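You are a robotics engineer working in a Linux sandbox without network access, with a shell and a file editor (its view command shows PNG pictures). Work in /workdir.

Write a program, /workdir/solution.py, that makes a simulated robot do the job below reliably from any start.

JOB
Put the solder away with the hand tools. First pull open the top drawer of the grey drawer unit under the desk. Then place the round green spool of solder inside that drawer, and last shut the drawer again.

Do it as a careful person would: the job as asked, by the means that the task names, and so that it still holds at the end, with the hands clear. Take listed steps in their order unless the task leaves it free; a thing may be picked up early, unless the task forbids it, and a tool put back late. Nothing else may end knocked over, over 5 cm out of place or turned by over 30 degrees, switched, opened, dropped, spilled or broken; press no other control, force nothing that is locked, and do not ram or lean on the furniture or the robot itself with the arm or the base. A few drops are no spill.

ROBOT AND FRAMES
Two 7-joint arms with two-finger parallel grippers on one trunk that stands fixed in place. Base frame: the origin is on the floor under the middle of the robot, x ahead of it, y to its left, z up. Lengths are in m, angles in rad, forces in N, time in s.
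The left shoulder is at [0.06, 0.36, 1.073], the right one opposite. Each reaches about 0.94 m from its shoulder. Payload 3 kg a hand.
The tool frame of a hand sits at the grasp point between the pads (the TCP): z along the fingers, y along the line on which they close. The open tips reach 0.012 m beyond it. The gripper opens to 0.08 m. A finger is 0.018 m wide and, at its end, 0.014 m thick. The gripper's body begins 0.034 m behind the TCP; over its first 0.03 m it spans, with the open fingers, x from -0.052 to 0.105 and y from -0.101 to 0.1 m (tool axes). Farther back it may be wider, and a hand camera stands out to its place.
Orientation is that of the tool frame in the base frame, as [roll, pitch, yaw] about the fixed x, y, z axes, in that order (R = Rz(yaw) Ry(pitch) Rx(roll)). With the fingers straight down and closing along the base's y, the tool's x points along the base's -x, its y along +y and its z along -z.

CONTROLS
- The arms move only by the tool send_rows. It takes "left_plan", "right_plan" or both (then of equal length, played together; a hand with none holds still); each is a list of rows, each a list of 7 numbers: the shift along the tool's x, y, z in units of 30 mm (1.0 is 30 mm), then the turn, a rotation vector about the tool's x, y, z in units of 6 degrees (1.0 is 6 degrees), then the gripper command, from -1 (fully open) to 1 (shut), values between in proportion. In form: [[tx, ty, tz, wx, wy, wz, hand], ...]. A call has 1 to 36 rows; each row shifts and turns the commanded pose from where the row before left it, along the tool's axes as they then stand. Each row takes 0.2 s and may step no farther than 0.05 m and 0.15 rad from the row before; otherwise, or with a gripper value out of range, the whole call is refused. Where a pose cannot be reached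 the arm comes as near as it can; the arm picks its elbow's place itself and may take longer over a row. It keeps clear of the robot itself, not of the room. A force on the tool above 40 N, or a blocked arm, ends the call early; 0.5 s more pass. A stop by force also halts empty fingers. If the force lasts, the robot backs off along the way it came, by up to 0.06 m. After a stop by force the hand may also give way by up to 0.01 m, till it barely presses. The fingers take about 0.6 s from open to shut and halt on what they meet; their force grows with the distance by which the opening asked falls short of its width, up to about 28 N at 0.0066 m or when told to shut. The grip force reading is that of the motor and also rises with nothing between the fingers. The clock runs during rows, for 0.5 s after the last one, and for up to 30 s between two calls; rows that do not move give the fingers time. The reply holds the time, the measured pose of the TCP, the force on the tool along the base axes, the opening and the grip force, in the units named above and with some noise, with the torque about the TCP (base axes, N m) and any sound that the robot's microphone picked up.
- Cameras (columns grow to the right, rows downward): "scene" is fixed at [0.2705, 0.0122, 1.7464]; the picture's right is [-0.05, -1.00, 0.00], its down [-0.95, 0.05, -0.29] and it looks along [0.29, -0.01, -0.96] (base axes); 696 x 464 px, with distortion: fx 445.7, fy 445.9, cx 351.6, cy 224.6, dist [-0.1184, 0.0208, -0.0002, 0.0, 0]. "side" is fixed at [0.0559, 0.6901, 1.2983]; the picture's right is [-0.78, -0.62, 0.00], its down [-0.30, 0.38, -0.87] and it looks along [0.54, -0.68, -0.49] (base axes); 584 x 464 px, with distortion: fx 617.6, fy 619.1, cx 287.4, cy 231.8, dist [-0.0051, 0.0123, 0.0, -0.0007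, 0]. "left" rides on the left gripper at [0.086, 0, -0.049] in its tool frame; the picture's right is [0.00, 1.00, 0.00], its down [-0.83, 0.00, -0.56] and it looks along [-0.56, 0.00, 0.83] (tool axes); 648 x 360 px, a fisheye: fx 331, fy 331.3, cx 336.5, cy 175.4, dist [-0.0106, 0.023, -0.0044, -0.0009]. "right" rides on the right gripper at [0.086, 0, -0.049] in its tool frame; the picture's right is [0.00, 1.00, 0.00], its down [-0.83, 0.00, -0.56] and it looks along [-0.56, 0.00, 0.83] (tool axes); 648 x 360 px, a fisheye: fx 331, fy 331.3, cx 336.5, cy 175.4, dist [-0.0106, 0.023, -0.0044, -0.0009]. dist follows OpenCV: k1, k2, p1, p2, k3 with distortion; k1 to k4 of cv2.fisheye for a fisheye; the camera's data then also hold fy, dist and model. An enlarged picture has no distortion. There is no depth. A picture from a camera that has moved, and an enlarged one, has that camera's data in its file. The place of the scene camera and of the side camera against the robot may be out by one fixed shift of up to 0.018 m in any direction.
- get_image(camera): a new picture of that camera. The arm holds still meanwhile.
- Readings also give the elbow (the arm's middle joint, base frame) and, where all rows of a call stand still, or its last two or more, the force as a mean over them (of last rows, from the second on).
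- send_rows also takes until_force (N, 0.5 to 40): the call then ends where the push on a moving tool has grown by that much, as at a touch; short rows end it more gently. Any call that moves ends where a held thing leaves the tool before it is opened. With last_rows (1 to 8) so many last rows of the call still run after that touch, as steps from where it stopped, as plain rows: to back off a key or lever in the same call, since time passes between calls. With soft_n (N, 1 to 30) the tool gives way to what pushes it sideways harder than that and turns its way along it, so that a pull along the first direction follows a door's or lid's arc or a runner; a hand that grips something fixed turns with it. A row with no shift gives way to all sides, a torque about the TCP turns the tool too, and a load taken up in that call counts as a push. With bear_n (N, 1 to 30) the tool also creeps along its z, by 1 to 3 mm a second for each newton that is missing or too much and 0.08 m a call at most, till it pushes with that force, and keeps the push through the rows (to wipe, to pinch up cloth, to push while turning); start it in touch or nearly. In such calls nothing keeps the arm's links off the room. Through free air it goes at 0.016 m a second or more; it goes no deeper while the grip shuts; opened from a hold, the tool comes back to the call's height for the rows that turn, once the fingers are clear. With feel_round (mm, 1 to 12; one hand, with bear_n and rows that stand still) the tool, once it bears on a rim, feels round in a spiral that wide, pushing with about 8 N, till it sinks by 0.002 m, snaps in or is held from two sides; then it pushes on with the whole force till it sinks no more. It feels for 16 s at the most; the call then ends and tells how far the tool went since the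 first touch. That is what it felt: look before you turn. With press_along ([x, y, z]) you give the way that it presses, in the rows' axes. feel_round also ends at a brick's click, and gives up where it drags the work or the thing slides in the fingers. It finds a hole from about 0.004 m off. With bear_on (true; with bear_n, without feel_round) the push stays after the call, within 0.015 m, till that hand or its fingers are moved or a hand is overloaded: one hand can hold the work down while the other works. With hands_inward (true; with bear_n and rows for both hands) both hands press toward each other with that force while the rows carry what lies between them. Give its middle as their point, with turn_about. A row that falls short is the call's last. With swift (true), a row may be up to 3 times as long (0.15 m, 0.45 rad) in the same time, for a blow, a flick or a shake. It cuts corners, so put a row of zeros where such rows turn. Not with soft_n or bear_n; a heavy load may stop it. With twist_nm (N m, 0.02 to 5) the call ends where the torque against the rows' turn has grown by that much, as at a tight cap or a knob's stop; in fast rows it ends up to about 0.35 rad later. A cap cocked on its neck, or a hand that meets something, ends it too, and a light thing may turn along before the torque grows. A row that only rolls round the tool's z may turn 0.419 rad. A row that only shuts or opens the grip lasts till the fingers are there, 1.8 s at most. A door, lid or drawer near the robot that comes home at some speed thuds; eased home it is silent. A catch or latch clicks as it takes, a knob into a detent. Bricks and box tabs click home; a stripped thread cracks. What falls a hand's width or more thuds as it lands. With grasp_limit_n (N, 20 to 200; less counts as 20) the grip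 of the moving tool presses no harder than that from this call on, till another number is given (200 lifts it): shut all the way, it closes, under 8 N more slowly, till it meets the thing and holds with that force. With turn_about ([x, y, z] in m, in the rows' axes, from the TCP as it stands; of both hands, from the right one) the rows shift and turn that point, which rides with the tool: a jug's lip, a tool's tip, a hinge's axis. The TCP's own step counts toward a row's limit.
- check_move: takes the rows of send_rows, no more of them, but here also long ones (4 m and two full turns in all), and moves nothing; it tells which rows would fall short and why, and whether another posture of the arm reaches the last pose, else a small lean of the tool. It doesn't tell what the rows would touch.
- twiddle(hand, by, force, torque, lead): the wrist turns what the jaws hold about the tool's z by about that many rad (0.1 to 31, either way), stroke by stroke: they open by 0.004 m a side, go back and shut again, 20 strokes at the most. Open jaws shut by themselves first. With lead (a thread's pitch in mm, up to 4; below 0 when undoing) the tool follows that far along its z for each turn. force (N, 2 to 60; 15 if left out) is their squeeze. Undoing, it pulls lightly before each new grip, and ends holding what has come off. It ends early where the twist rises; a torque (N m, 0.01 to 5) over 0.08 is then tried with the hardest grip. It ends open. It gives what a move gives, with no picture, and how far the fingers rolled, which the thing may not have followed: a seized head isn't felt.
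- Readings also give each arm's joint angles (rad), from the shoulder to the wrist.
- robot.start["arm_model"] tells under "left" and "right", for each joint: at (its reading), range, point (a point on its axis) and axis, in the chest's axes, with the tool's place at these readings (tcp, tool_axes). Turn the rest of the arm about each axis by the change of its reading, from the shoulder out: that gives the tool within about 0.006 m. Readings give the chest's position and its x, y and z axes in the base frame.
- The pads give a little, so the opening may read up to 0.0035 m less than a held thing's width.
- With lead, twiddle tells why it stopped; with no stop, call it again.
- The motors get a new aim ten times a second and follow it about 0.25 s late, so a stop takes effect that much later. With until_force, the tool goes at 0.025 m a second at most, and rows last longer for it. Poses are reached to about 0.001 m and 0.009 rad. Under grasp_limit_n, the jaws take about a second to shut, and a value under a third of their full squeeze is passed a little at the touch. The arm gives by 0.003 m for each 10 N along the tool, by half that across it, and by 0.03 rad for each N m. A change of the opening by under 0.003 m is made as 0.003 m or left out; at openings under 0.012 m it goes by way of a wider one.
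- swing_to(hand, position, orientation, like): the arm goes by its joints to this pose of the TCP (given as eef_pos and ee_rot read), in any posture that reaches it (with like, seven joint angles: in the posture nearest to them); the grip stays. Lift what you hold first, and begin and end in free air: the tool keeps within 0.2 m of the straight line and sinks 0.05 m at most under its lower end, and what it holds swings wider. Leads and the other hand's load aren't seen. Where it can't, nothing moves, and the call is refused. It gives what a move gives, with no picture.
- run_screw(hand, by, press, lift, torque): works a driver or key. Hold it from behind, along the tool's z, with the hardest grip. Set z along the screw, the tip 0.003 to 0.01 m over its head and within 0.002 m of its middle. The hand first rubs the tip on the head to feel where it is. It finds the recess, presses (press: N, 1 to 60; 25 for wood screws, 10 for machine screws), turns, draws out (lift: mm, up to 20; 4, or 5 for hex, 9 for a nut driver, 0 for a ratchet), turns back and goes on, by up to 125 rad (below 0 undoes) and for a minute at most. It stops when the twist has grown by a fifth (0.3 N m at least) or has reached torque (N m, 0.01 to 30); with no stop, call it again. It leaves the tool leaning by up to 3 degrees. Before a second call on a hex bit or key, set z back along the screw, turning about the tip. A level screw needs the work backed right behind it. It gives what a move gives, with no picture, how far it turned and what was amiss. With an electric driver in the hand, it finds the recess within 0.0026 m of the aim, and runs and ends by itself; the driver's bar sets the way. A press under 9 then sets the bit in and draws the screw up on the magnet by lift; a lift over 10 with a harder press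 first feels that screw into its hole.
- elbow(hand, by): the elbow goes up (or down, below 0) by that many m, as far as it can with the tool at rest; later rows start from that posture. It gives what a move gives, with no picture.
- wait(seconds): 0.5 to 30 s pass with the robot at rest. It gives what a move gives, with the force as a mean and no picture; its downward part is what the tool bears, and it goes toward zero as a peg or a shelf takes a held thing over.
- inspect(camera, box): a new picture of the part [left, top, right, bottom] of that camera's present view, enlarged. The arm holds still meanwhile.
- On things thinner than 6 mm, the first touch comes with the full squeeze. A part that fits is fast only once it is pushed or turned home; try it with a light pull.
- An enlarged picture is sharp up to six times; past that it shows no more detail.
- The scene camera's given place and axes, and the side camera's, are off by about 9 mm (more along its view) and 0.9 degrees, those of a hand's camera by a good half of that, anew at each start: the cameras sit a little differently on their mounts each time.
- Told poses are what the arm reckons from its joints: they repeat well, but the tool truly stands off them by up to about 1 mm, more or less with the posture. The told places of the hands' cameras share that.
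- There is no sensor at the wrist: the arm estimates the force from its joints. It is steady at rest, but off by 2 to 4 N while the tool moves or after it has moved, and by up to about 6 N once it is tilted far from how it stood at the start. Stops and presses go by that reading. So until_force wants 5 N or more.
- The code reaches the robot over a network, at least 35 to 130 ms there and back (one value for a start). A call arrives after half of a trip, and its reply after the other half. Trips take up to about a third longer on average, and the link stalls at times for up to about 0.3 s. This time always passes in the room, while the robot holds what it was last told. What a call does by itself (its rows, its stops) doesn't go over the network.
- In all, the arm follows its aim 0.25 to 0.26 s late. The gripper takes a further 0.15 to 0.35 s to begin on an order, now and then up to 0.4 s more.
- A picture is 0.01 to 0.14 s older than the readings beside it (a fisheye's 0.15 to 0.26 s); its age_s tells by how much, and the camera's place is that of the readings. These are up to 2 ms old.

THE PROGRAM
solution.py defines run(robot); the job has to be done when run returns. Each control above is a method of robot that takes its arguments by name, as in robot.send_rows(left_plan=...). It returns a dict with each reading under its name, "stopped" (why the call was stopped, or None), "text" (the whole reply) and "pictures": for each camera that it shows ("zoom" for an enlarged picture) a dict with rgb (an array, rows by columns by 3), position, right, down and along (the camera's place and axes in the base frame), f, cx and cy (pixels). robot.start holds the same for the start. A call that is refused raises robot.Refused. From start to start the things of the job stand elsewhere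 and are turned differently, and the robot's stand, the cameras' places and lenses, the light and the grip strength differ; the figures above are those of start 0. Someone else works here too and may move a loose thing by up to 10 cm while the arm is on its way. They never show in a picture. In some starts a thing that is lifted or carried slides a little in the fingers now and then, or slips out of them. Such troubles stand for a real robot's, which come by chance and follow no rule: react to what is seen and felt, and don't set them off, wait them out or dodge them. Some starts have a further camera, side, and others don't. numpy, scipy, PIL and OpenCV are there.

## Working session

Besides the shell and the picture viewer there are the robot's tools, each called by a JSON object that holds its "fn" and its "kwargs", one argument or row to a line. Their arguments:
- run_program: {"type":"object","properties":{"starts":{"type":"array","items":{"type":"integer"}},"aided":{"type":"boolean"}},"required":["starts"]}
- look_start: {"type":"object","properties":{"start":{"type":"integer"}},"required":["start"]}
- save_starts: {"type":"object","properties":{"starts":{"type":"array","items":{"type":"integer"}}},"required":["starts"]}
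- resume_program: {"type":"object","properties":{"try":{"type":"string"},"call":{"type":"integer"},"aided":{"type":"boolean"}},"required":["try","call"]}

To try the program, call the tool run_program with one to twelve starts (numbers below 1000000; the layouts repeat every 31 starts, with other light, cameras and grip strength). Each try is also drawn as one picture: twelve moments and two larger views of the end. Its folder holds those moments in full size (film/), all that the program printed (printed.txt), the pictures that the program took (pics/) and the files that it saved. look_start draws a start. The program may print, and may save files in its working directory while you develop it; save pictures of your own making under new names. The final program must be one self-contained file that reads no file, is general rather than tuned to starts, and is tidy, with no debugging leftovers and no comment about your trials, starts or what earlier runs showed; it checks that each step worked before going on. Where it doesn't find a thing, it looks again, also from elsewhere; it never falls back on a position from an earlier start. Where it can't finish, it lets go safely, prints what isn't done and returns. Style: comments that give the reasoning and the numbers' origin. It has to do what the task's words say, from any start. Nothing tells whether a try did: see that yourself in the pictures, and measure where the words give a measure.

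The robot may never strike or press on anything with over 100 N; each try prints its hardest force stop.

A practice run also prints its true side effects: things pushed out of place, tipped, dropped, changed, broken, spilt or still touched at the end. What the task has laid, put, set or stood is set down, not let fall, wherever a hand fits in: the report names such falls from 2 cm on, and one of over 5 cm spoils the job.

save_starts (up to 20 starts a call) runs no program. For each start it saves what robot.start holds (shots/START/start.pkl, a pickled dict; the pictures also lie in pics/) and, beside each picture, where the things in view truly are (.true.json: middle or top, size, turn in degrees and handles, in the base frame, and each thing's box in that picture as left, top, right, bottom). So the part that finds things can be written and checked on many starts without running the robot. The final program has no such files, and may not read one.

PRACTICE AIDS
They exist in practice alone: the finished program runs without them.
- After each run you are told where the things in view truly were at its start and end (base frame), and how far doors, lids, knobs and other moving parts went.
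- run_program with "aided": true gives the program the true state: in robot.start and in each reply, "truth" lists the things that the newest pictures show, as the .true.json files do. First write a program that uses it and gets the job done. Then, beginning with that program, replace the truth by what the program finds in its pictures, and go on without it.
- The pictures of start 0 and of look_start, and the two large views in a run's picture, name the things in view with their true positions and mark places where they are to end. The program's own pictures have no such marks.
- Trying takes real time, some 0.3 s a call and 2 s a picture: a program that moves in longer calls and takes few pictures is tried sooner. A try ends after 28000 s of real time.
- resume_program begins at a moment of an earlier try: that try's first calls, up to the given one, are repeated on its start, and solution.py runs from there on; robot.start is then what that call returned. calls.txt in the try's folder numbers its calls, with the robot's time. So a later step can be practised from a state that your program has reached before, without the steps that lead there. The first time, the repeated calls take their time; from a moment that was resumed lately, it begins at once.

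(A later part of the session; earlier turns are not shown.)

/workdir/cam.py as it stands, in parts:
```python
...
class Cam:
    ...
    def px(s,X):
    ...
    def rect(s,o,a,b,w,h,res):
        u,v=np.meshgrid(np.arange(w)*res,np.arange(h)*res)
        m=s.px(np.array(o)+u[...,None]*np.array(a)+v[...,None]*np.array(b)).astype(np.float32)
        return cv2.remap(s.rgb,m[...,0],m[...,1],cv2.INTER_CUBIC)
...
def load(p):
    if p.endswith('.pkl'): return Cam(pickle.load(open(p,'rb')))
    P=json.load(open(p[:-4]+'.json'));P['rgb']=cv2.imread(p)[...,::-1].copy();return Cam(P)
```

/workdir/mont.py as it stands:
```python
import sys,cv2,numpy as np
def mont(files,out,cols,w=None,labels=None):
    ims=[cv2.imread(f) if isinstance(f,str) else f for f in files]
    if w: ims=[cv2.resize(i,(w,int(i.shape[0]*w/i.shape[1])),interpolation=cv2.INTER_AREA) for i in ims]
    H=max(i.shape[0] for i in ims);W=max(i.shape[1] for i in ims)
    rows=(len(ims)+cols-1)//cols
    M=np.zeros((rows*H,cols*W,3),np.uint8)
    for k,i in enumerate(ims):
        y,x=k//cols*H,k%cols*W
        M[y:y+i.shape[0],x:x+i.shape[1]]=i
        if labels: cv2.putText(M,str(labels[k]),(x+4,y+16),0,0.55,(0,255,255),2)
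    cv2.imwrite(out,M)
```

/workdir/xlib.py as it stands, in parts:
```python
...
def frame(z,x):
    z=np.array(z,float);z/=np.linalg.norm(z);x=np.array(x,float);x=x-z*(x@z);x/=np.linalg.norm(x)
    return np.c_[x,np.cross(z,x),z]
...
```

View /workdir/v/a.png

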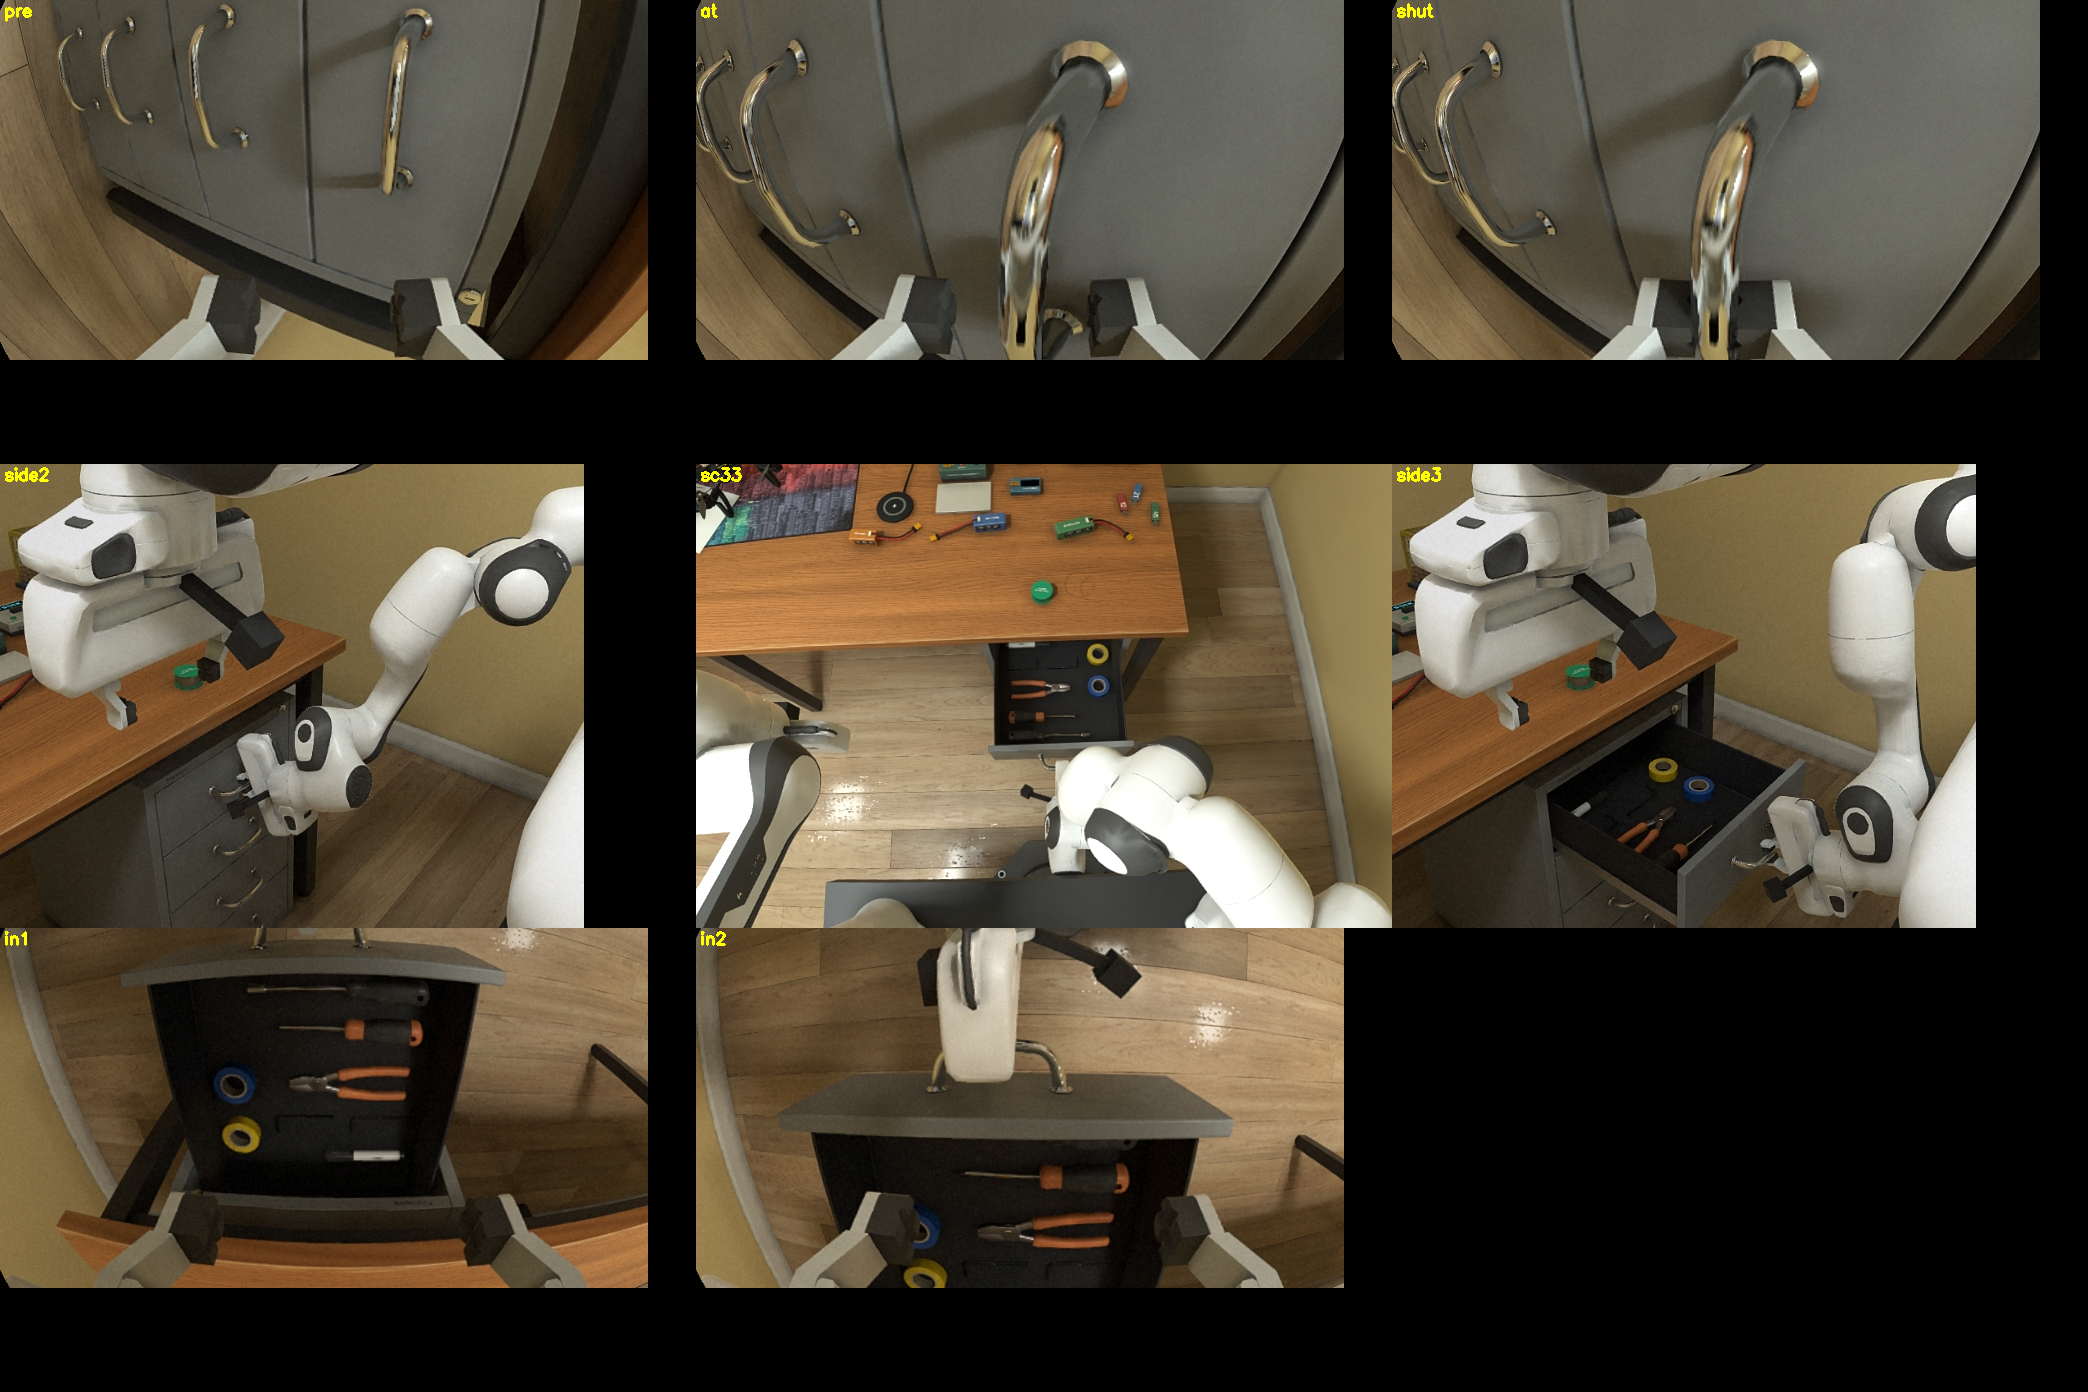

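```bash
cd /workdir; python3 -c "
from cam import *
from mont import *
from scipy.spatial.transform import Rotation as Rot
ims=[];lab=[]
for s in (0,3,8,12,20,23):
    d=pickle.load(open(f'shots/{s}/start.pkl','rb'))
    for h in ('left','right'):
        P=d['pictures'][h];c=Cam(P);R=Rot.from_euler('xyz',d[h+'_ee_rot']).as_matrix();p=np.array(d[h+'_eef_pos'])
        print(s,h,R.T@(c.o-p),(c.A@R)[2],c.f,c.c,c.k)
        if h=='left': continue
        # view of the plane x=0.009 of the tool
        im=c.rect(p+R@[0.009,-0.075,0.025],R[:,1],-R[:,2],900,300,0.15/900)[...,::-1].copy()
        for y in (-0.054,-0.04,0,0.04,0.054): cv2.line(im,(int((y+0.075)*6000),0),(int((y+0.075)*6000),20),(0,255,255))
        for z in (0.012,0,-0.01): cv2.line(im,(430,int((0.025-z)*6000)),(470,int((0.025-z)*6000)),(0,255,255))
        ims.append(im);lab.append(s)
mont(ims,'v/a.png',2,None,lab)
"
```

```text
0 left [ 0.086   0.0002 -0.0488] [-0.5606 -0.0012  0.8281] [331.  331.3] [336.5 175.4] [-0.0106  0.023  -0.0044 -0.0009]
0 right [ 0.0872  0.0013 -0.05  ] [-0.5608 -0.0015  0.8279] [331.  331.3] [336.5 175.4] [-0.0106  0.023  -0.0044 -0.0009]
3 left [ 0.0856 -0.0001 -0.0486] [-0.5626  0.0017  0.8268] [331.  331.3] [336.5 175.4] [-0.0106  0.023  -0.0044 -0.0009]
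3 right [ 0.0843  0.0008 -0.0504] [-0.5627  0.0011  0.8267] [331.  331.3] [336.5 175.4] [-0.0106  0.023  -0.0044 -0.0009]
8 left [ 0.0858  0.0003 -0.0485] [-0.5624  0.0001  0.8269] [331.  331.3] [336.5 175.4] [-0.0106  0.023  -0.0044 -0.0009]
8 right [ 0.0862  0.0013 -0.0499] [-0.562  -0.0003  0.8271] [331.  331.3] [336.5 175.4] [-0.0106  0.023  -0.0044 -0.0009]
12 left [ 0.086   0.0002 -0.0483] [-0.5621  0.      0.8271] [331.  331.3] [336.5 175.4] [-0.0106  0.023  -0.0044 -0.0009]
12 right [ 0.0859  0.0015 -0.05  ] [-0.5614  0.0009  0.8276] [331.  331.3] [336.5 175.4] [-0.0106  0.023  -0.0044 -0.0009]
20 left [ 0.0863  0.0003 -0.0485] [-0.563   0.0012  0.8265] [331.  331.3] [336.5 175.4] [-0.0106  0.023  -0.0044 -0.0009]
20 right [ 0.0874 -0.0002 -0.05  ] [-0.563   0.0015  0.8265] [331.  331.3] [336.5 175.4] [-0.0106  0.023  -0.0044 -0.0009]
23 left [ 0.0859 -0.0002 -0.0484] [-0.5623  0.0015  0.8269] [331.  331.3] [336.5 175.4] [-0.0106  0.023  -0.0044 -0.0009]
23 right [ 0.0849 -0.0019 -0.0502] [-0.5619  0.0001  0.8272] [331.  331.3] [336.5 175.4] [-0.0106  0.023  -0.0044 -0.0009]
```

View /workdir/v/a.png

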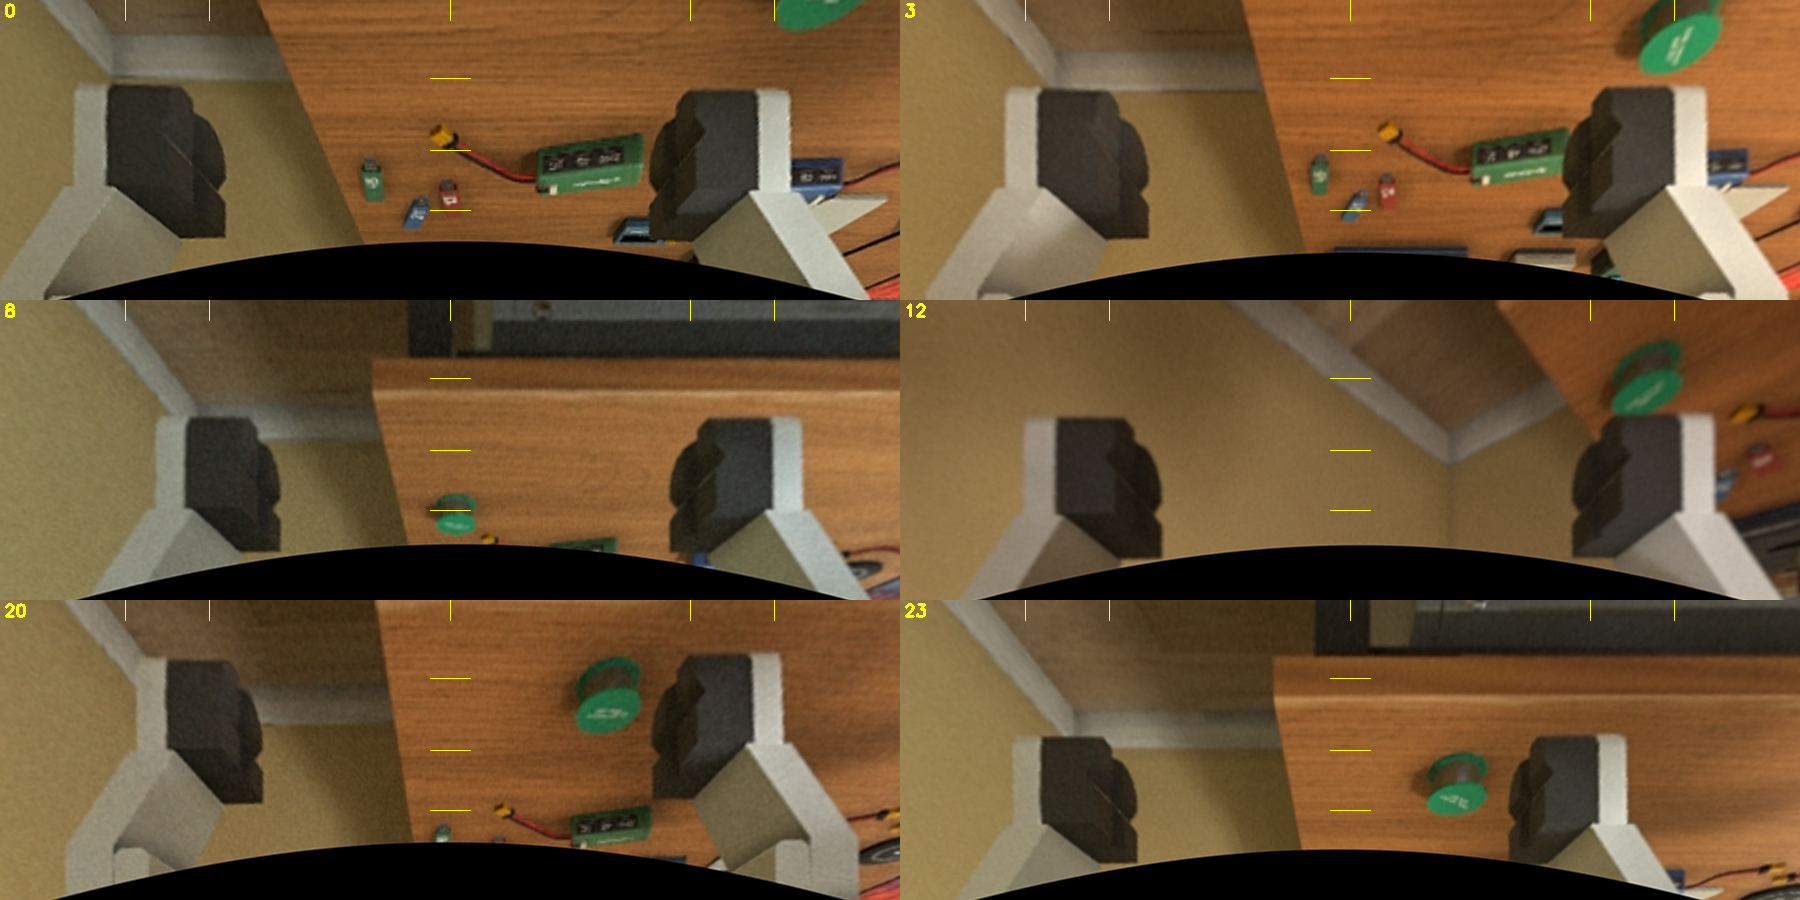

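```bash
cd /workdir; cat > fcal.py <<'E'
from cam import *
from scipy.spatial.transform import Rotation as Rot
from scipy.ndimage import map_coordinates
from scipy.optimize import minimize
import os,sys
def model(w,yb=0.0076,zr=-0.0085,xf=0.009):
    P=[];T=[]
    for s in (-1,1):
        y=s*(w/2+yb)
        for z in np.linspace(zr+0.002,zr+0.015,8): P.append([xf,y,z]);T.append([0,s,0])
        for x in np.linspace(xf-0.002,xf-0.014,8): P.append([x,y,zr]);T.append([0,0,-1])
    return np.array(P),np.array(T)
def fit(c,p,R,w,**kw):
    P,T=model(w,**kw)
    g=np.log(c.rgb.astype(np.float32).mean(2)+8)
    def score(D,gs,h):
        D=np.atleast_2d(D)
        def val(Q):
            uv=c.px(p+(Q[None]-D[:,None])@R.T)
            return map_coordinates(gs,[uv[...,1],uv[...,0]],order=1,mode='nearest')
        return np.minimum(val(P+h*T)-val(P-h*T),1.0).mean(1)
    a=np.arange(-0.012,0.0121,0.001);D=np.stack(np.meshgrid(a,a,a),-1).reshape(-1,3)
    g1=cv2.GaussianBlur(g,(0,0),1.5)
    d=D[score(D,g1,0.0012).argmax()]
    g2=cv2.GaussianBlur(c.rgb.astype(np.float32).mean(2),(0,0),1.2)
    def sc2(D):
        def val(Q):
            uv=c.px(p+(Q-D)@R.T);return map_coordinates(g2,[uv[...,1],uv[...,0]],order=1,mode='nearest')
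        return -np.sqrt(np.maximum(val(P+0.0004*T)-val(P-0.0004*T),0)+1).mean()
    r=minimize(sc2,d,method='Nelder-Mead',options=dict(initial_simplex=d+np.r_[np.zeros((1,3)),np.eye(3)*0.001],xatol=1e-5))
    return r.x,score(r.x,g1,0.0012)[0]
if __name__=='__main__':
    out=[]
    for s in sorted(int(x) for x in os.listdir('shots')):
        d=pickle.load(open(f'shots/{s}/start.pkl','rb'))
        for h in ('left','right'):
            c=Cam(d['pictures'][h]);R=Rot.from_euler('xyz',d[h+'_ee_rot']).as_matrix();p=np.array(d[h+'_eef_pos'])
            dl,sc=fit(c,p,R,d[h+'_width'])
            out.append(np.r_[dl*1000,sc,(R.T@(c.o-p))*1000])
    out=np.array(out)
    for k in (0,1):
        o=out[k::2];print(o.mean(0),o.std(0),o.min(0),o.max(0),sep='\n');print(np.corrcoef(o[:,[0,1,2,4,5,6]].T)[:3,3:])
    pickle.dump(out,open('v/fcal.pkl','wb'))
E
time python3 fcal.py
python3 -c "
from cam import *
from scipy.spatial.transform import Rotation as Rot
from fcal import fit
for run,n,p,e,w in (('005','pre',[0.5997, -0.0301, 0.5653],[2.005, 0.002, 1.574],0.04),('005','at',[0.7204, -0.0301, 0.5459],[2.007, -0.002, 1.573],0.04),('005','shut',[0.7204, -0.0299, 0.5462],[2.006, -0.005, 1.562],0.0115),('004','a1',[0.4492, -0.2006, 0.9],[-3.142, 0.002, -3.141],.08),('004','a2',[0.5004, -0.0292, 0.7996],[-3.14, -0.002, -3.141],.08),('004','a3',[0.5496, -0.0299, 0.6804],[3.138, 0.286, 3.138],.08),('004','shut',[0.5003, -0.1789, 0.8993],[-3.14, -0.004, 3.138],0)):
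    c=load(f'runs/{run}_start0/{n}.pkl');R=Rot.from_euler('xyz',e).as_matrix();rel=R.T@(c.o-p);d,s=fit(c,np.array(p),R,w);print(n,rel,(c.A@R)[2],d,rel+d,s)
"
```

```text
[ -4.0775   0.8212  -1.7952   0.8091  85.914    0.0586 -48.5148]
[3.9671 2.9384 5.389  0.0538 0.2683 0.2285 0.2769]
[-13.5455  -5.0646 -16.5652   0.5436  85.2998  -0.4155 -49.    ]
[  5.635    8.1221  13.6342   0.8877  86.3999   0.4924 -47.2002]
[[-0.2821  0.0402  0.2677]
 [ 0.1222 -0.148  -0.2473]
 [ 0.1221 -0.0571 -0.3679]]
[ -3.1691  -0.2003  -1.4121   0.8453  85.9954   0.2689 -50.0265]
[4.1488 3.4459 4.8521 0.0189 1.2995 1.3491 0.2551]
[-11.8252  -6.9627 -11.9667   0.8129  83.9999  -2.1069 -50.4992]
[  5.4662   7.1876   9.7098   0.8942  88.8008   2.4447 -49.5005]
[[-0.4226  0.0649  0.0486]
 [ 0.1362 -0.577   0.2547]
 [-0.1484 -0.0997 -0.2431]]
pre [ 0.0871  0.001  -0.0502] [-0.5622 -0.0024  0.827 ] [-0.011   0.0027  0.0031] [ 0.0761  0.0036 -0.0471] 0.84216154
at [ 0.0871  0.0001 -0.0507] [-0.5635 -0.0008  0.8261] [-0.011   0.0033  0.0037] [ 0.0761  0.0034 -0.047 ] 0.8124662
shut [ 0.0871  0.0002 -0.0507] [-0.5627 -0.0014  0.8267] [-0.0148  0.003   0.0054] [ 0.0723  0.0032 -0.0453] 0.6472654
a1 [ 0.0868  0.0014 -0.0503] [-0.5602 -0.0016  0.8284] [-0.0093  0.0023  0.0026] [ 0.0775  0.0037 -0.0477] 0.853933
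a2 [ 0.0872  0.0014 -0.0501] [-0.5619 -0.0012  0.8272] [-0.0096  0.0023  0.0027] [ 0.0776  0.0036 -0.0475] 0.8783479
a3 [ 0.087   0.0013 -0.0504] [-0.5625  0.0007  0.8268] [-0.0094  0.002   0.0029] [ 0.0776  0.0034 -0.0474] 0.87161106
shut [ 0.0872  0.0008 -0.0502] [-0.5616 -0.0017  0.8274] [-0.011   0.0025  0.0026] [ 0.0762  0.0033 -0.0475] 0.5554932
real	0m12.846s
user	0m10.770s
sys	0m1.316s
```

```bash
mkdir -p /workdir/src; cd /workdir; cat > src/00_head.py <<'E'
"""Put the solder spool away in the top drawer of the grey unit under the desk.

The steps: find the unit, pull the drawer open, set the spool down on a free
patch of its floor, and shut the drawer. Every place is found in pictures; the
constants below are only sizes of the robot, the furniture and the spool.

Lengths are in m and angles in rad. The "unit frame" has its origin on the
floor under the middle of the shut drawer fronts, x into the unit, y to the
left of someone who faces it, and z up.
"""
import itertools

import cv2
import numpy as np
from scipy.ndimage import distance_transform_edt, map_coordinates
from scipy.optimize import minimize
from scipy.spatial.transform import Rotation

# The desk and the drawer unit, triangulated with the hand cameras.
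DESK_TOP = 0.750
DESK_UNDERSIDE = 0.725
OVERHANG = 0.055            # of the desk's edge over the drawer fronts
UNIT_HALF_WIDTH = 0.210
FRONT_HALF_WIDTH = 0.1875   # to the dark gap on either side of a drawer front
FRONT_TOP = 0.620           # upper edge of the top drawer's front
DRAWER_PITCH = 0.150
FRONT_THICKNESS = 0.019
BAR_HEIGHT = 0.546          # axis of the top handle's bar
BAR_STANDOFF = 0.040
BAR_THICKNESS = 0.012
DRAWER_FLOOR = 0.482
INSIDE_HALF_WIDTH = 0.170

# The spool lies on one of its two green flanges.
SPOOL_RADIUS = 0.026
SPOOL_HEIGHT = 0.026
FLANGE = 0.002

UP = np.array([0.0, 0.0, 1.0])


class Unfinished(Exception):
    """A step could not be brought about or confirmed."""


def unit_vector(v):
    return np.asarray(v, float) / np.linalg.norm(v, axis=-1, keepdims=True)


def heading(yaw):
    return np.array([np.cos(yaw), np.sin(yaw), 0.0])


def grid(*axes):
    """All combinations of the values on the axes, one to a row."""
    return np.stack(np.meshgrid(*axes, indexing="ij"), -1).reshape(-1, len(axes))


def span(reach, step):
    """Values from -reach to reach, zero among them."""
    count = int(round(reach / step))
    return np.arange(-count, count + 1) * step


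def climb(score, guess, steps):
    """The local maximum of score near guess; steps scale its parameters."""
    steps = np.asarray(steps, float)
    simplex = np.vstack([np.zeros(len(steps)), np.eye(len(steps))])
    found = minimize(lambda u: -score(guess + u * steps), simplex[0], method="Nelder-Mead",
                     options={"initial_simplex": simplex, "xatol": 0.02, "fatol": 1e-4})
    return guess + found.x * steps


E
cat > src/10_view.py <<'E'
# ---------------------------------------------------------------- pictures

def blur(image, sigma):
    return cv2.GaussianBlur(image.astype(np.float32), (0, 0), sigma)


class View:
    """A picture together with the model of the camera that took it."""

    def __init__(self, picture):
        self.rgb = picture["rgb"].astype(np.float32)
        self.eye = np.array(picture["position"], float)
        self.axes = np.array([picture["right"], picture["down"], picture["along"]], float)
        self.focal = np.array([picture["f"], picture.get("fy", picture["f"])])
        self.centre = np.array([picture["cx"], picture["cy"]])
        self.dist = np.array(picture.get("dist", np.zeros(5)), float)
        self.fisheye = picture.get("model") == "fisheye"
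        self.clear = np.ones(self.rgb.shape[:2], np.float32)    # 0 where the fingers hide the room

    def pixels(self, points):
        """Where base-frame points show; far outside the picture if they are behind the lens."""
        v = (np.asarray(points, float) - self.eye) @ self.axes.T
        k = self.dist
        if self.fisheye:
            off = np.hypot(v[..., 0], v[..., 1]) + 1e-12
            angle = np.arctan2(off, v[..., 2])
            a2 = angle ** 2
            scale = angle * (1 + a2 * (k[0] + a2 * (k[1] + a2 * (k[2] + a2 * k[3])))) / off
            ahead = angle < 1.3
        else:
            # The tangential terms are left out: they come to a fraction of a pixel.
            depth = np.maximum(v[..., 2], 1e-6)
            r2 = (v[..., 0] ** 2 + v[..., 1] ** 2) / depth ** 2
            scale = (1 + r2 * (k[0] + r2 * (k[1] + r2 * k[4]))) / depth
            ahead = r2 < 1.7    # the polynomial folds back beyond the picture's corners
        return np.where(ahead[..., None], v[..., :2] * scale[..., None] * self.focal + self.centre, -1e3)

    def sample(self, image, points):
        """The values of a one-channel image at base-frame points."""
        uv = self.pixels(points)
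        return map_coordinates(image, [uv[..., 1], uv[..., 0]], order=1, mode="nearest")

    def shows(self, points):
        uv = self.pixels(points)
        return map_coordinates(self.clear, [uv[..., 1], uv[..., 0]], order=0, mode="constant") > 0

    def mask_box(self, corners):
        """Marks the outline of a convex body, given by its corners, as hiding the room."""
        hull = cv2.convexHull(np.round(self.pixels(corners)).astype(np.int32))
        cv2.fillConvexPoly(self.clear, hull, 0.0)

    def brightness(self, sigma):
        """On a log scale, so that differences don't depend on the exposure."""
        return np.log(blur(self.rgb.mean(2), sigma) + 8)

    def log_ratio(self, first, second, sigma):
        """Of two colour channels; a colour cast only adds a constant to it."""
        smooth = blur(self.rgb, sigma) + 8
        return np.log(smooth[..., first] / smooth[..., second])


def find_mount(view, tcp, axes, opening):
    """The hand camera's true place in the tool frame, or None if the fingers aren't recognised.

    The told place is off by up to a centimetre, which is as much as the pads
    are wide. The borders between the black pads and the white fingers have
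    known places in the tool frame and need no background to show, so the
    camera is shifted till its picture has them there.
    """
    points, across = [], []
    for side in (-1, 1):
        back = side * (opening / 2 + 0.0088)    # a pad is 8.8 mm thick and begins 5.5 mm behind the TCP
        for along in np.linspace(0.001, 0.016, 9):
            points += [[0.009, back, -0.0055 + along], [0.009 - along, back, -0.0055]]
            across += [[0, side, 0], [0, 0, -1]]
    points, across = np.array(points), np.array(across)

    def contrast(shifts, image, reach):
        white, black = (view.sample(image, tcp + (points + s * reach * across - shifts[..., None, :]) @ axes.T)
                        for s in (1, -1))
        return white - black

    shifts = grid(*[span(0.016, 0.001)] * 3)
    # The root makes a border that fits all along count for more than a few strong spots.
    rough = np.sqrt(np.clip(contrast(shifts, view.brightness(1.5), 0.0012), 0, 0.9)).mean(1)
    sharp = blur(view.rgb.mean(2), 1.2)
    shift = climb(lambda s: np.sqrt(np.maximum(contrast(s, sharp, 0.0004), 0) + 1).mean(),
                  shifts[rough.argmax()], [0.001] * 3)
    if np.percentile(contrast(shift, view.brightness(1.0), 0.0012), 25) < 0.25:
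        return None
    return axes.T @ (view.eye - tcp) + shift


def hand_view(picture, tcp, axes, opening, mount):
    """A hand camera's picture with its place corrected and the fingers masked."""
    view = View(picture)
    if mount is not None:
        view.eye = tcp + axes @ mount
    for side in (-1, 1):
        pad = grid([-0.011, 0.011], side * (opening / 2 + np.array([-0.002, 0.017])), [-0.008, 0.014])
        root = grid([-0.012, 0.012], side * (opening / 2 + np.array([0.004, 0.032])), [-0.030])
        view.mask_box(tcp + pad @ axes.T)
        view.mask_box(tcp + np.vstack([pad[::2], root]) @ axes.T)
    return view


E
cat > src/20_spool.py <<'E'
# ---------------------------------------------------------------- finding the spool

def circle(count):
    angles = np.arange(count) * 2 * np.pi / count
    return np.stack([np.cos(angles), np.sin(angles), np.zeros(count)], -1)


def greenness(view):
    """From 0 to 1. The flanges have over twice as much green as red, and little blue;
    wood, grey steel and the drawer's lining have none of either excess."""
    smooth = blur(view.rgb, 0.7)
    red, green, blue = smooth[..., 0], smooth[..., 1], smooth[..., 2]
    over_red = np.log((green + 12) / (red + 12))
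    over_blue = np.log((green + 12) / (blue + 12))
    return np.clip((over_red - 0.2) / 0.3, 0, 1) * np.clip((over_blue + 0.05) / 0.15, 0, 1)


def roundness(view, green, tops):
    """How well a green disc of the spool's size is seen with its middle at each of tops, up to 1.

    The rim has to be green all round (the middle bears a label), and just
    outside it nothing may be green, except toward the camera, where the lower
    flange shows. Green boxes and small green things both fail this.
    """
    ring = circle(24)
    tops = tops[..., None, :]
    rim, around = tops + ring * (SPOOL_RADIUS - 0.005), tops + ring * (SPOOL_RADIUS + 0.006)
    # Where the ray to a point outside the rim comes down on the surface under the spool:
    landing = around + (around - view.eye) * SPOOL_HEIGHT / (view.eye[2] - around[..., 2:])
    beside = np.linalg.norm((landing - tops)[..., :2], axis=-1) > SPOOL_RADIUS + 0.005
    rim_seen, around_seen = view.shows(rim), view.shows(around) & beside
    filled = (view.sample(green, rim) * rim_seen).sum(-1) / np.maximum(rim_seen.sum(-1), 16)
    spilt = (view.sample(green, around) * around_seen).sum(-1) / np.maximum(around_seen.sum(-1), 1)
    return filled - spilt


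def fit_spool(view, top):
    """The middle of the upper flange, refined on its outline with the height kept."""
    ring = circle(72)
    # On the near side the outline is the flange's lower edge.
    near = (ring @ (view.eye - top) > SPOOL_RADIUS)[:, None] * UP * FLANGE / 2
    image = blur(view.rgb[..., 1] - view.rgb[..., 0], 1.0)
    reach = max(0.0008, np.linalg.norm(top - view.eye) / view.focal[0])    # about a pixel
    seen = view.shows(top + ring * SPOOL_RADIUS)

    def outline(xy):
        middle = np.append(xy, top[2]) - near
        step = (view.sample(image, middle + ring * (SPOOL_RADIUS - reach))
                - view.sample(image, middle + ring * (SPOOL_RADIUS + reach)))
        return (np.sqrt(np.maximum(step, 0) + 1) * seen).mean()

    starts = top[:2] + grid(*[span(0.006, 0.0015)] * 2)
    return np.append(climb(outline, max(starts, key=outline), [0.001] * 2), top[2])


def find_spool(view, places):
    """The middle of the spool's top, sought at the places (a grid of 4 mm), or None."""
    green = greenness(view)
    # Only places with some green on their rim are worth the full test.
    places = places[view.sample(green, places[:, None] + circle(4) * 0.02).sum(1) > 1.5]
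    if not len(places):
        return None
    scores = roundness(view, green, places)
    if scores.max() < 0.7:
        return None
    top = fit_spool(view, places[scores.argmax()])
    return top if roundness(view, green, top) > 0.75 else None


E
cat > src/30_unit.py <<'E'
# ---------------------------------------------------------------- finding the drawer unit

class Unit:
    """The unit frame's place in the base frame."""

    def __init__(self, origin, yaw):
        self.origin = np.array(origin, float)
        self.yaw = yaw
        self.axes = Rotation.from_euler("z", yaw).as_matrix()

    def to_base(self, points):
        return self.origin + np.asarray(points, float) @ self.axes.T

    def from_base(self, points):
        return (np.asarray(points, float) - self.origin) @ self.axes

    def moved(self, x=0.0, y=0.0, z=0.0, yaw=0.0):
        return Unit(self.to_base([x, y, z]), self.yaw + yaw)


def under_desk(view, unit, points):
    """Whether the desk's top hides these unit-frame points from the camera."""
    eye = unit.from_base(view.eye)
    share = (eye[2] - DESK_UNDERSIDE) / (eye[2] - points[..., 2])
    return (share > 0) & (eye[0] + share * (points[..., 0] - eye[0]) > -OVERHANG - 0.015)


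def find_desk_edge(views):
    """The yaw in which the desk's front edge is faced, and its distance from the base's origin.

    The desk is far more orange than the floor or the unit. Of the straight
    borders of that colour, only the true edge lies along one line at the
    desk's height for all cameras.
    """
    warmth = [view.log_ratio(0, 2, 1.5) for view in views]
    step = 0.01
    out, across = np.arange(0.30, 1.2, step), span(1.0, 0.02)
    best = (-np.inf, 0.0, 0.0)
    for yaw in np.radians(span(88, 1)):
        points = Unit(np.zeros(3), yaw).to_base(grid(out, across, [(DESK_TOP + DESK_UNDERSIDE) / 2]))
        votes = 0
        for view, image in zip(views, warmth):
            value = view.sample(image, points).reshape(len(out), -1)
            seen = view.shows(points).reshape(len(out), -1)
            for gap in (2, 4):    # a narrow and a wide step, each about its own middle
                rise = np.clip(value[gap:] - value[:-gap], -0.4, 0.4) * (seen[gap:] & seen[:-gap])
                votes = votes + np.pad(rise.sum(1), gap // 2)
        best = max(best, (votes.max(), yaw, out[votes.argmax()]))
    return best[1:]


def guess_unit(hand_views, other_views):
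    """The unit's place to a few centimetres: the grey stretch below the desk's edge.

    The fixed cameras only help with the edge: they see the white arms, which
    are as colourless as the unit.
    """
    yaw, distance = find_desk_edge(hand_views + other_views)
    plane = Unit(heading(yaw) * (distance + OVERHANG), yaw)
    across, heights = span(1.2, 0.01), np.arange(0.08, FRONT_TOP, 0.02)
    points = grid([0.0], across, heights)
    grey = np.zeros(len(across))
    for view in hand_views:
        seen = view.shows(plane.to_base(points)) & ~under_desk(view, plane, points)
        warmth = view.sample(view.log_ratio(0, 2, 2.0), plane.to_base(points))
        if seen.any():
            # Most of what is seen there is wooden floor; the steel is much less warm than that.
            floor = np.percentile(warmth[seen], 70)
            grey += (np.clip(floor - warmth - 0.2, -0.1, 0.1) * seen).reshape(len(across), -1).sum(1)
    window = np.ones(int(2 * UNIT_HALF_WIDTH / 0.01) | 1)
    return plane.moved(y=across[np.convolve(grey, window, "same").argmax()])


E
cat > off.py <<'E'
import glob,pickle,json,os,numpy as np,cv2,sys,time
src=''.join(open(f).read() for f in sorted(glob.glob('/workdir/src/*.py')))
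exec(compile(src,'src','exec'))
np.set_printoptions(precision=4,suppress=True,linewidth=200)
SH=sorted(int(x) for x in os.listdir('/workdir/shots'))
def truth(s):
    s=s if s in SH else s%31
    th={}
    for f in glob.glob(f'/workdir/shots/{s}/pics/*.true.json'):
        for t in json.load(open(f))['things']: th[t['name']]=t
    dr=th['top drawer unit drawer'];n=unit_vector(dr['axis']);H=np.array(dr['handles'][0])
    o=H-n*BAR_STANDOFF;o[2]=0
    return Unit(o,np.arctan2(-n[1],-n[0])),np.array(th['solder spool']['centre'])+[0,0,0.013]
def start(s): return pickle.load(open(f'/workdir/shots/{s}/start.pkl','rb'))
def hview(d,h):
    p=np.array(d[h+'_eef_pos']);R=Rotation.from_euler('xyz',d[h+'_ee_rot']).as_matrix();w=d[h+'_width']
    m=find_mount(View(d['pictures'][h]),p,R,w)
    return hand_view(d['pictures'][h],p,R,w,m),m
E
cat > t1.py <<'E'
from off import *
M=[];E=[]
for s in SH:
    d=start(s);U,S=truth(s);t0=time.time()
    vs={}
    for h in ('left','right'):
        vs[h],m=hview(d,h)
        if m is None: print('no mount',s,h)
        else: M.append(m)
    fx=[View(d['pictures'][c]) for c in ('scene',)]
    G=guess_unit(list(vs.values()),fx)
    line=f'{s} unit {U.from_base(G.origin)[:2]*1000} {np.degrees(G.yaw-U.yaw):.1f} |'
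    pl=U.to_base(grid(np.arange(-0.07,0.7,0.004),np.arange(-0.5,0.8,0.004),[0.776]))
    for c,v in list(vs.items())+[('scene',fx[0]),('side',View(d['pictures']['side']))]:
        t=find_spool(v,pl)
        g=greenness(v);far=pl[np.linalg.norm(pl-S,axis=1)>0.04];far=far[v.sample(g,far)>0.3]
        fs=roundness(v,g,far).max() if len(far) else 0
        line+=f' {c} '+('-' if t is None else f'{np.round((t-S)[:2]*1000,1)}')+f' {roundness(v,g,S if t is None else t):.2f}/{fs:.2f}'
        if t is not None and c in vs: E.append(np.r_[(t-S)[:2]*1000,np.linalg.norm(v.eye-S)])
    print(line,f'{time.time()-t0:.1f}s')
M=np.array(M)*1000;print(M.mean(0),M.std(0),M.min(0),M.max(0));E=np.array(E);print(E.mean(0),E.std(0))
E
python3 t1.py
```

```text
0 unit [-5. 10.] 0.0 | left [-6.7 -1.8] 1.00/0.16 right [2.6 0.6] 1.00/0.21 scene [ 0.3 -5.8] 1.00/0.29 side [19.  -2.2] 0.98/0.25 2.4s
1 unit [-13.7089   6.0306] 2.0 | left [-3.8  1.4] 1.00/0.29 right - 0.25/0.19 scene [ 9.  16.9] 1.00/0.32 side [ 14.5 -11.6] 0.99/0.25 2.3s
no mount 2 left
2 unit [-5.115  -6.8234] 1.0 | left [ 13.8 -26.4] 1.00/0.46 right [-3.6  2.6] 1.00/0.11 scene [-11.4 -18.7] 1.00/0.24 side [-20.4 -14.3] 0.94/0.31 2.5s
3 unit [-5.  0.] 0.0 | left [-2.   0.4] 1.00/0.47 right - 0.69/0.11 scene [  9.1 -17.2] 1.00/0.41 side [4.7 2.4] 0.98/0.30 2.4s
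4 unit [-5.2895  3.175 ] 1.0 | left [1.3 0.3] 1.00/-0.03 right [-2.7 -1.9] 1.00/0.13 scene [ 10.9 -10. ] 1.00/0.32 side [  3.9 -24.5] 0.98/0.32 2.1s
5 unit [-15. -10.] 0.0 | left [-3.9  2. ] 1.00/0.22 right - 0.00/0.04 scene [-9.  -6.9] 1.00/0.34 side [ 10.6 -34.1] 1.00/0.65 2.2s
6 unit [ -5. -10.] 0.0 | left [-4.6 -7.2] 0.98/0.27 right [-1.8 -2. ] 1.00/0.05 scene [-6.1 -3. ] 1.00/0.27 side [  2.6 -27.2] 0.96/0.31 2.5s
7 unit [-4.2424 -6.8158] 1.0 | left [ 1.6 -1.8] 1.00/0.02 right - 0.00/0.00 scene [-18.4  11.6] 1.00/0.26 side - 0.20/0.12 2.8s
8 unit [-15.   0.] 0.0 | left - 0.00/0.36 right [-0.1  0.2] 0.96/0.08 scene [ 2.3 14.9] 1.00/0.43 side [-2.8 12.6] 0.99/0.53 3.5s
9 unit [-3.5443  3.1903] 1.0 | left [0.6 3.3] 1.00/0.08 right [3.7 4.3] 1.00/0.15 scene [-11.3  17.2] 1.00/0.31 side [ 4.4 -7.1] 0.88/0.23 3.2s
10 unit [ 4.8132 -2.0569] 2.0 | left - 0.00/0.14 right [ 0.1 -3.8] 1.00/0.30 scene [19.2 -1.1] 1.00/0.33 side [-13.9  -3.6] 0.89/0.14 2.2s
11 unit [-15.637  -12.9975] -1.0 | left [0.2 8.2] 0.99/0.26 right [-3.3 -0.9] 1.00/0.00 scene [13.6 10.3] 1.00/0.28 side [ -5.1 -19.5] 1.00/0.31 2.3s
12 unit [-3.1668  2.2207] 1.0 | left [-5.2  3.8] 0.95/0.21 right - 0.00/0.07 scene [ 19.9 -11. ] 1.00/0.45 side [ 4.6 18.1] 1.00/0.32 2.2s
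13 unit [-3.5367  2.3177] 1.0 | left [-2.6  6.1] 1.00/0.07 right [-3.3 -0.9] 1.00/0.24 scene [13.8 -1.2] 1.00/0.35 side [14.7 -8. ] 1.00/0.33 2.2s
14 unit [-5.  0.] 0.0 | left [ 0.8 -6.9] 0.98/0.02 right [-5.   0.2] 0.87/0.06 scene [ 5.9 18.5] 1.00/0.12 side [15.7 14.4] 1.00/0.36 2.3s
15 unit [-4.4093  2.31  ] 1.0 | left [-5.8  4.8] 0.99/0.46 right [-3.2 -1.7] 0.98/-0.10 scene [ 3.8 15.2] 1.00/0.35 side [34.4 11.3] 1.00/0.62 2.5s
16 unit [-5.  0.] 0.0 | left [ 0.1 -0.7] 1.00/0.40 right [-6.6 -4.6] 1.00/0.05 scene [ 2.8 10.1] 1.00/0.26 side [26.5 20.7] 1.00/0.65 2.9s
17 unit [-5.  0.] 0.0 | left [-7.4  6.3] 0.98/0.11 right - 0.00/0.03 scene [11.7 -3.6] 1.00/0.34 side [  2.9 -26.9] 1.00/0.50 2.0s
18 unit [-4.4093  2.31  ] 1.0 | left [-0.3  5.8] 0.97/0.04 right [-0.6 -1.8] 1.00/-0.06 scene [  2.4 -22.1] 1.00/0.43 side [20.5  0. ] 1.00/0.35 1.9s
19 unit [-15.  10.] 0.0 | left [-4.7 -3.9] 1.00/0.19 right [-25.3 -13.1] 0.77/0.21 scene [24.4  4.8] 1.00/0.48 side [ 4.8 -0.7] 1.00/0.30 2.0s
20 unit [-15. -10.] 0.0 | left [-4.6  3. ] 1.00/0.08 right [ 3.5 -4.5] 1.00/0.00 scene [-24.5   4.6] 1.00/0.14 side [11.4 11.2] 0.99/0.15 2.1s
21 unit [-5.115  -6.8234] 1.0 | left [ 3.6 -2.4] 0.95/0.24 right [-2.1 -2. ] 1.00/0.01 scene [ -0.4 -20.9] 1.00/0.33 side [ 10.4 -46.7] 0.96/0.94 2.1s
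22 unit [  5. -10.] 0.0 | left [-4.2  1.1] 0.90/0.02 right [ 4.2 -3. ] 1.00/0.00 scene [ 9.9 -8.5] 1.00/0.32 side [ 44.6 -33.1] 0.98/0.99 1.9s
23 unit [-6.1621  6.8326] -1.0 | left [-0.6  2.8] 0.99/0.11 right [-4.3 -0.7] 0.98/0.06 scene [-9.5 -6.5] 1.00/0.00 side [ 14.5 -15.1] 0.98/0.26 2.2s
24 unit [-5.115  -6.8234] 1.0 | left - 0.00/0.32 right - 0.29/0.13 scene [-0.  -0.5] 1.00/0.47 side [ 4.4 -3.3] 1.00/0.35 2.0s
25 unit [-3.3697 -6.8082] 1.0 | left - -0.16/0.37 right [ 3.2 -0.3] 0.97/0.16 scene [31.5 21.3] 1.00/0.91 side [ 0.6 34.4] 1.00/0.69 1.8s
26 unit [-5.1074 -7.6961] 1.0 | left [-0.8 -0.6] 1.00/0.14 right [-0.7 -2.2] 1.00/0.14 scene [  9.5 -11.3] 1.00/0.24 side [-4.3  5.5] 1.00/0.38 1.8s
27 unit [-3.3697 -6.8082] 1.0 | left [-3.2  1.9] 1.00/0.09 right [14.6 -2.3] 1.00/0.23 scene [20.   5.2] 1.00/0.40 side [12.6  3.7] 1.00/0.29 1.9s
28 unit [-3.3697 -6.8082] 1.0 | left [-2.5 -0.8] 1.00/0.34 right [3.4 2. ] 0.99/0.06 scene [7.5 9.2] 1.00/0.34 side [-15.9  -9.1] 1.00/0.20 1.9s
29 unit [-3.3621 -7.6808] 1.0 | left [-3.3 -2.1] 1.00/0.34 right [1.2 1. ] 1.00/0.12 scene [15.9 11.5] 1.00/0.35 side [ 6.4 14.7] 1.00/0.28 2.0s
30 unit [-4.2348 -7.6884] 1.0 | left [ 5.6 -7.8] 1.00/0.27 right [-0.2 -2.2] 1.00/0.05 scene [  8.  -10.1] 1.00/0.55 side [ 13.1 -23.7] 0.99/0.40 1.8s
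31 unit [-4.4169  3.1827] 1.0 | left [ 0.  -0.2] 1.00/0.10 right - 0.00/0.23 scene [5.  1.6] 1.00/0.38 side [ 42.8 -21.6] 1.00/0.98 1.7s
32 unit [-4.4169  3.1827] 1.0 | left [-1.4 -1.3] 1.00/0.06 right [-0.5  0.5] 1.00/0.01 scene [15.  -5.6] 1.00/0.34 side [ -7.6 -24.9] 1.00/0.39 2.0s
41 unit [-5.3364  3.5416] 1.0 | left - 0.00/0.13 right [-1.5  4. ] 1.00/0.19 scene [-6.7 -7.9] 1.00/0.39 side [4.4 6.1] 1.00/0.32 2.2s
43 unit [2.2966 2.5377] -3.0 | left - 0.56/0.09 right [-3.9 -6.7] 0.97/0.07 scene [29.   4.9] 1.00/0.51 side [12.1 13.7] 1.00/0.30 2.2s
1000 unit [-15.   0.] 0.0 | left - -0.00/0.15 right [-5.6 -1.7] 0.95/0.07 scene [-19.4 -10.6] 1.00/0.20 side [0.7 5.6] 0.99/0.24 2.4s
2001 unit [-5.  0.] 0.0 | left [-3.4 -3.4] 1.00/0.12 right [ 1.3 -1.4] 1.00/0.16 scene [11.2  0.6] 1.00/0.24 side [  4.8 -19.4] 0.96/0.22 2.4s
3002 unit [-5.1074 -7.6961] 1.0 | left [ 3.2 -7.9] 1.00/0.14 right [-3.5 -0.1] 1.00/0.08 scene [-14.9 -15.1] 1.00/0.36 side [-1.7 18.7] 1.00/0.29 2.2s
4003 unit [ -5. -10.] 0.0 | left [-0.1 -3.8] 0.81/0.30 right [ 1.1 -2.6] 1.00/0.06 scene [ 2.5 17.8] 1.00/0.27 side [  5.9 -17.3] 0.83/0.33 2.4s
5004 unit [-3.5367  2.3177] 1.0 | left [-5.8  4.7] 0.98/0.00 right [-1.6 -0.6] 1.00/0.13 scene [-0.3 15.2] 1.00/0.26 side [5.4 7.6] 1.00/0.18 2.4s
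[ 84.2264   0.419  -49.1   ] [4.0073 2.9711 4.8888] [ 74.4446  -5.8886 -62.0807] [ 93.3176   8.5232 -36.1497]
[-1.333  -1.06    0.5113] [5.0135 4.8923 0.0705]
```

```bash
cd /workdir; cat > t2.py <<'E'
from off import *
from mont import mont
ims=[];lab=[]
for s,h in ((2,'left'),(27,'right'),(16,'right'),(30,'left'),(0,'left'),(17,'left')):
    d=start(s);v,m=hview(d,h)
    p=np.array(d[h+'_eef_pos']);R=Rotation.from_euler('xyz',d[h+'_ee_rot']).as_matrix();w=d[h+'_width']
    im=cv2.resize(v.rgb[...,::-1].astype(np.uint8),None,fx=1.5,fy=1.5)
    for sd in (-1,1):
        b=sd*(w/2+0.0088)
        uv=v.pixels(p+np.array([[0.009,b,0.012],[0.009,b,-0.0055],[-0.009,b,-0.0055]])@R.T)
        cv2.polylines(im,[np.round((uv+0.5)*1.5*16-8).astype(np.int32)],False,(0,0,255),1,cv2.LINE_AA,4)
    cs,_=cv2.findContours((cv2.resize(v.clear,None,fx=1.5,fy=1.5)<0.5).astype(np.uint8),cv2.RETR_EXTERNAL,cv2.CHAIN_APPROX_SIMPLE);cv2.drawContours(im,cs,-1,(255,0,0),1)
    ims.append(im[300:]);lab.append(f'{s}{h} {m}')
mont(ims,'v/a.png',2,None,lab)
E
python3 t2.py
```

```text
(no output)
```

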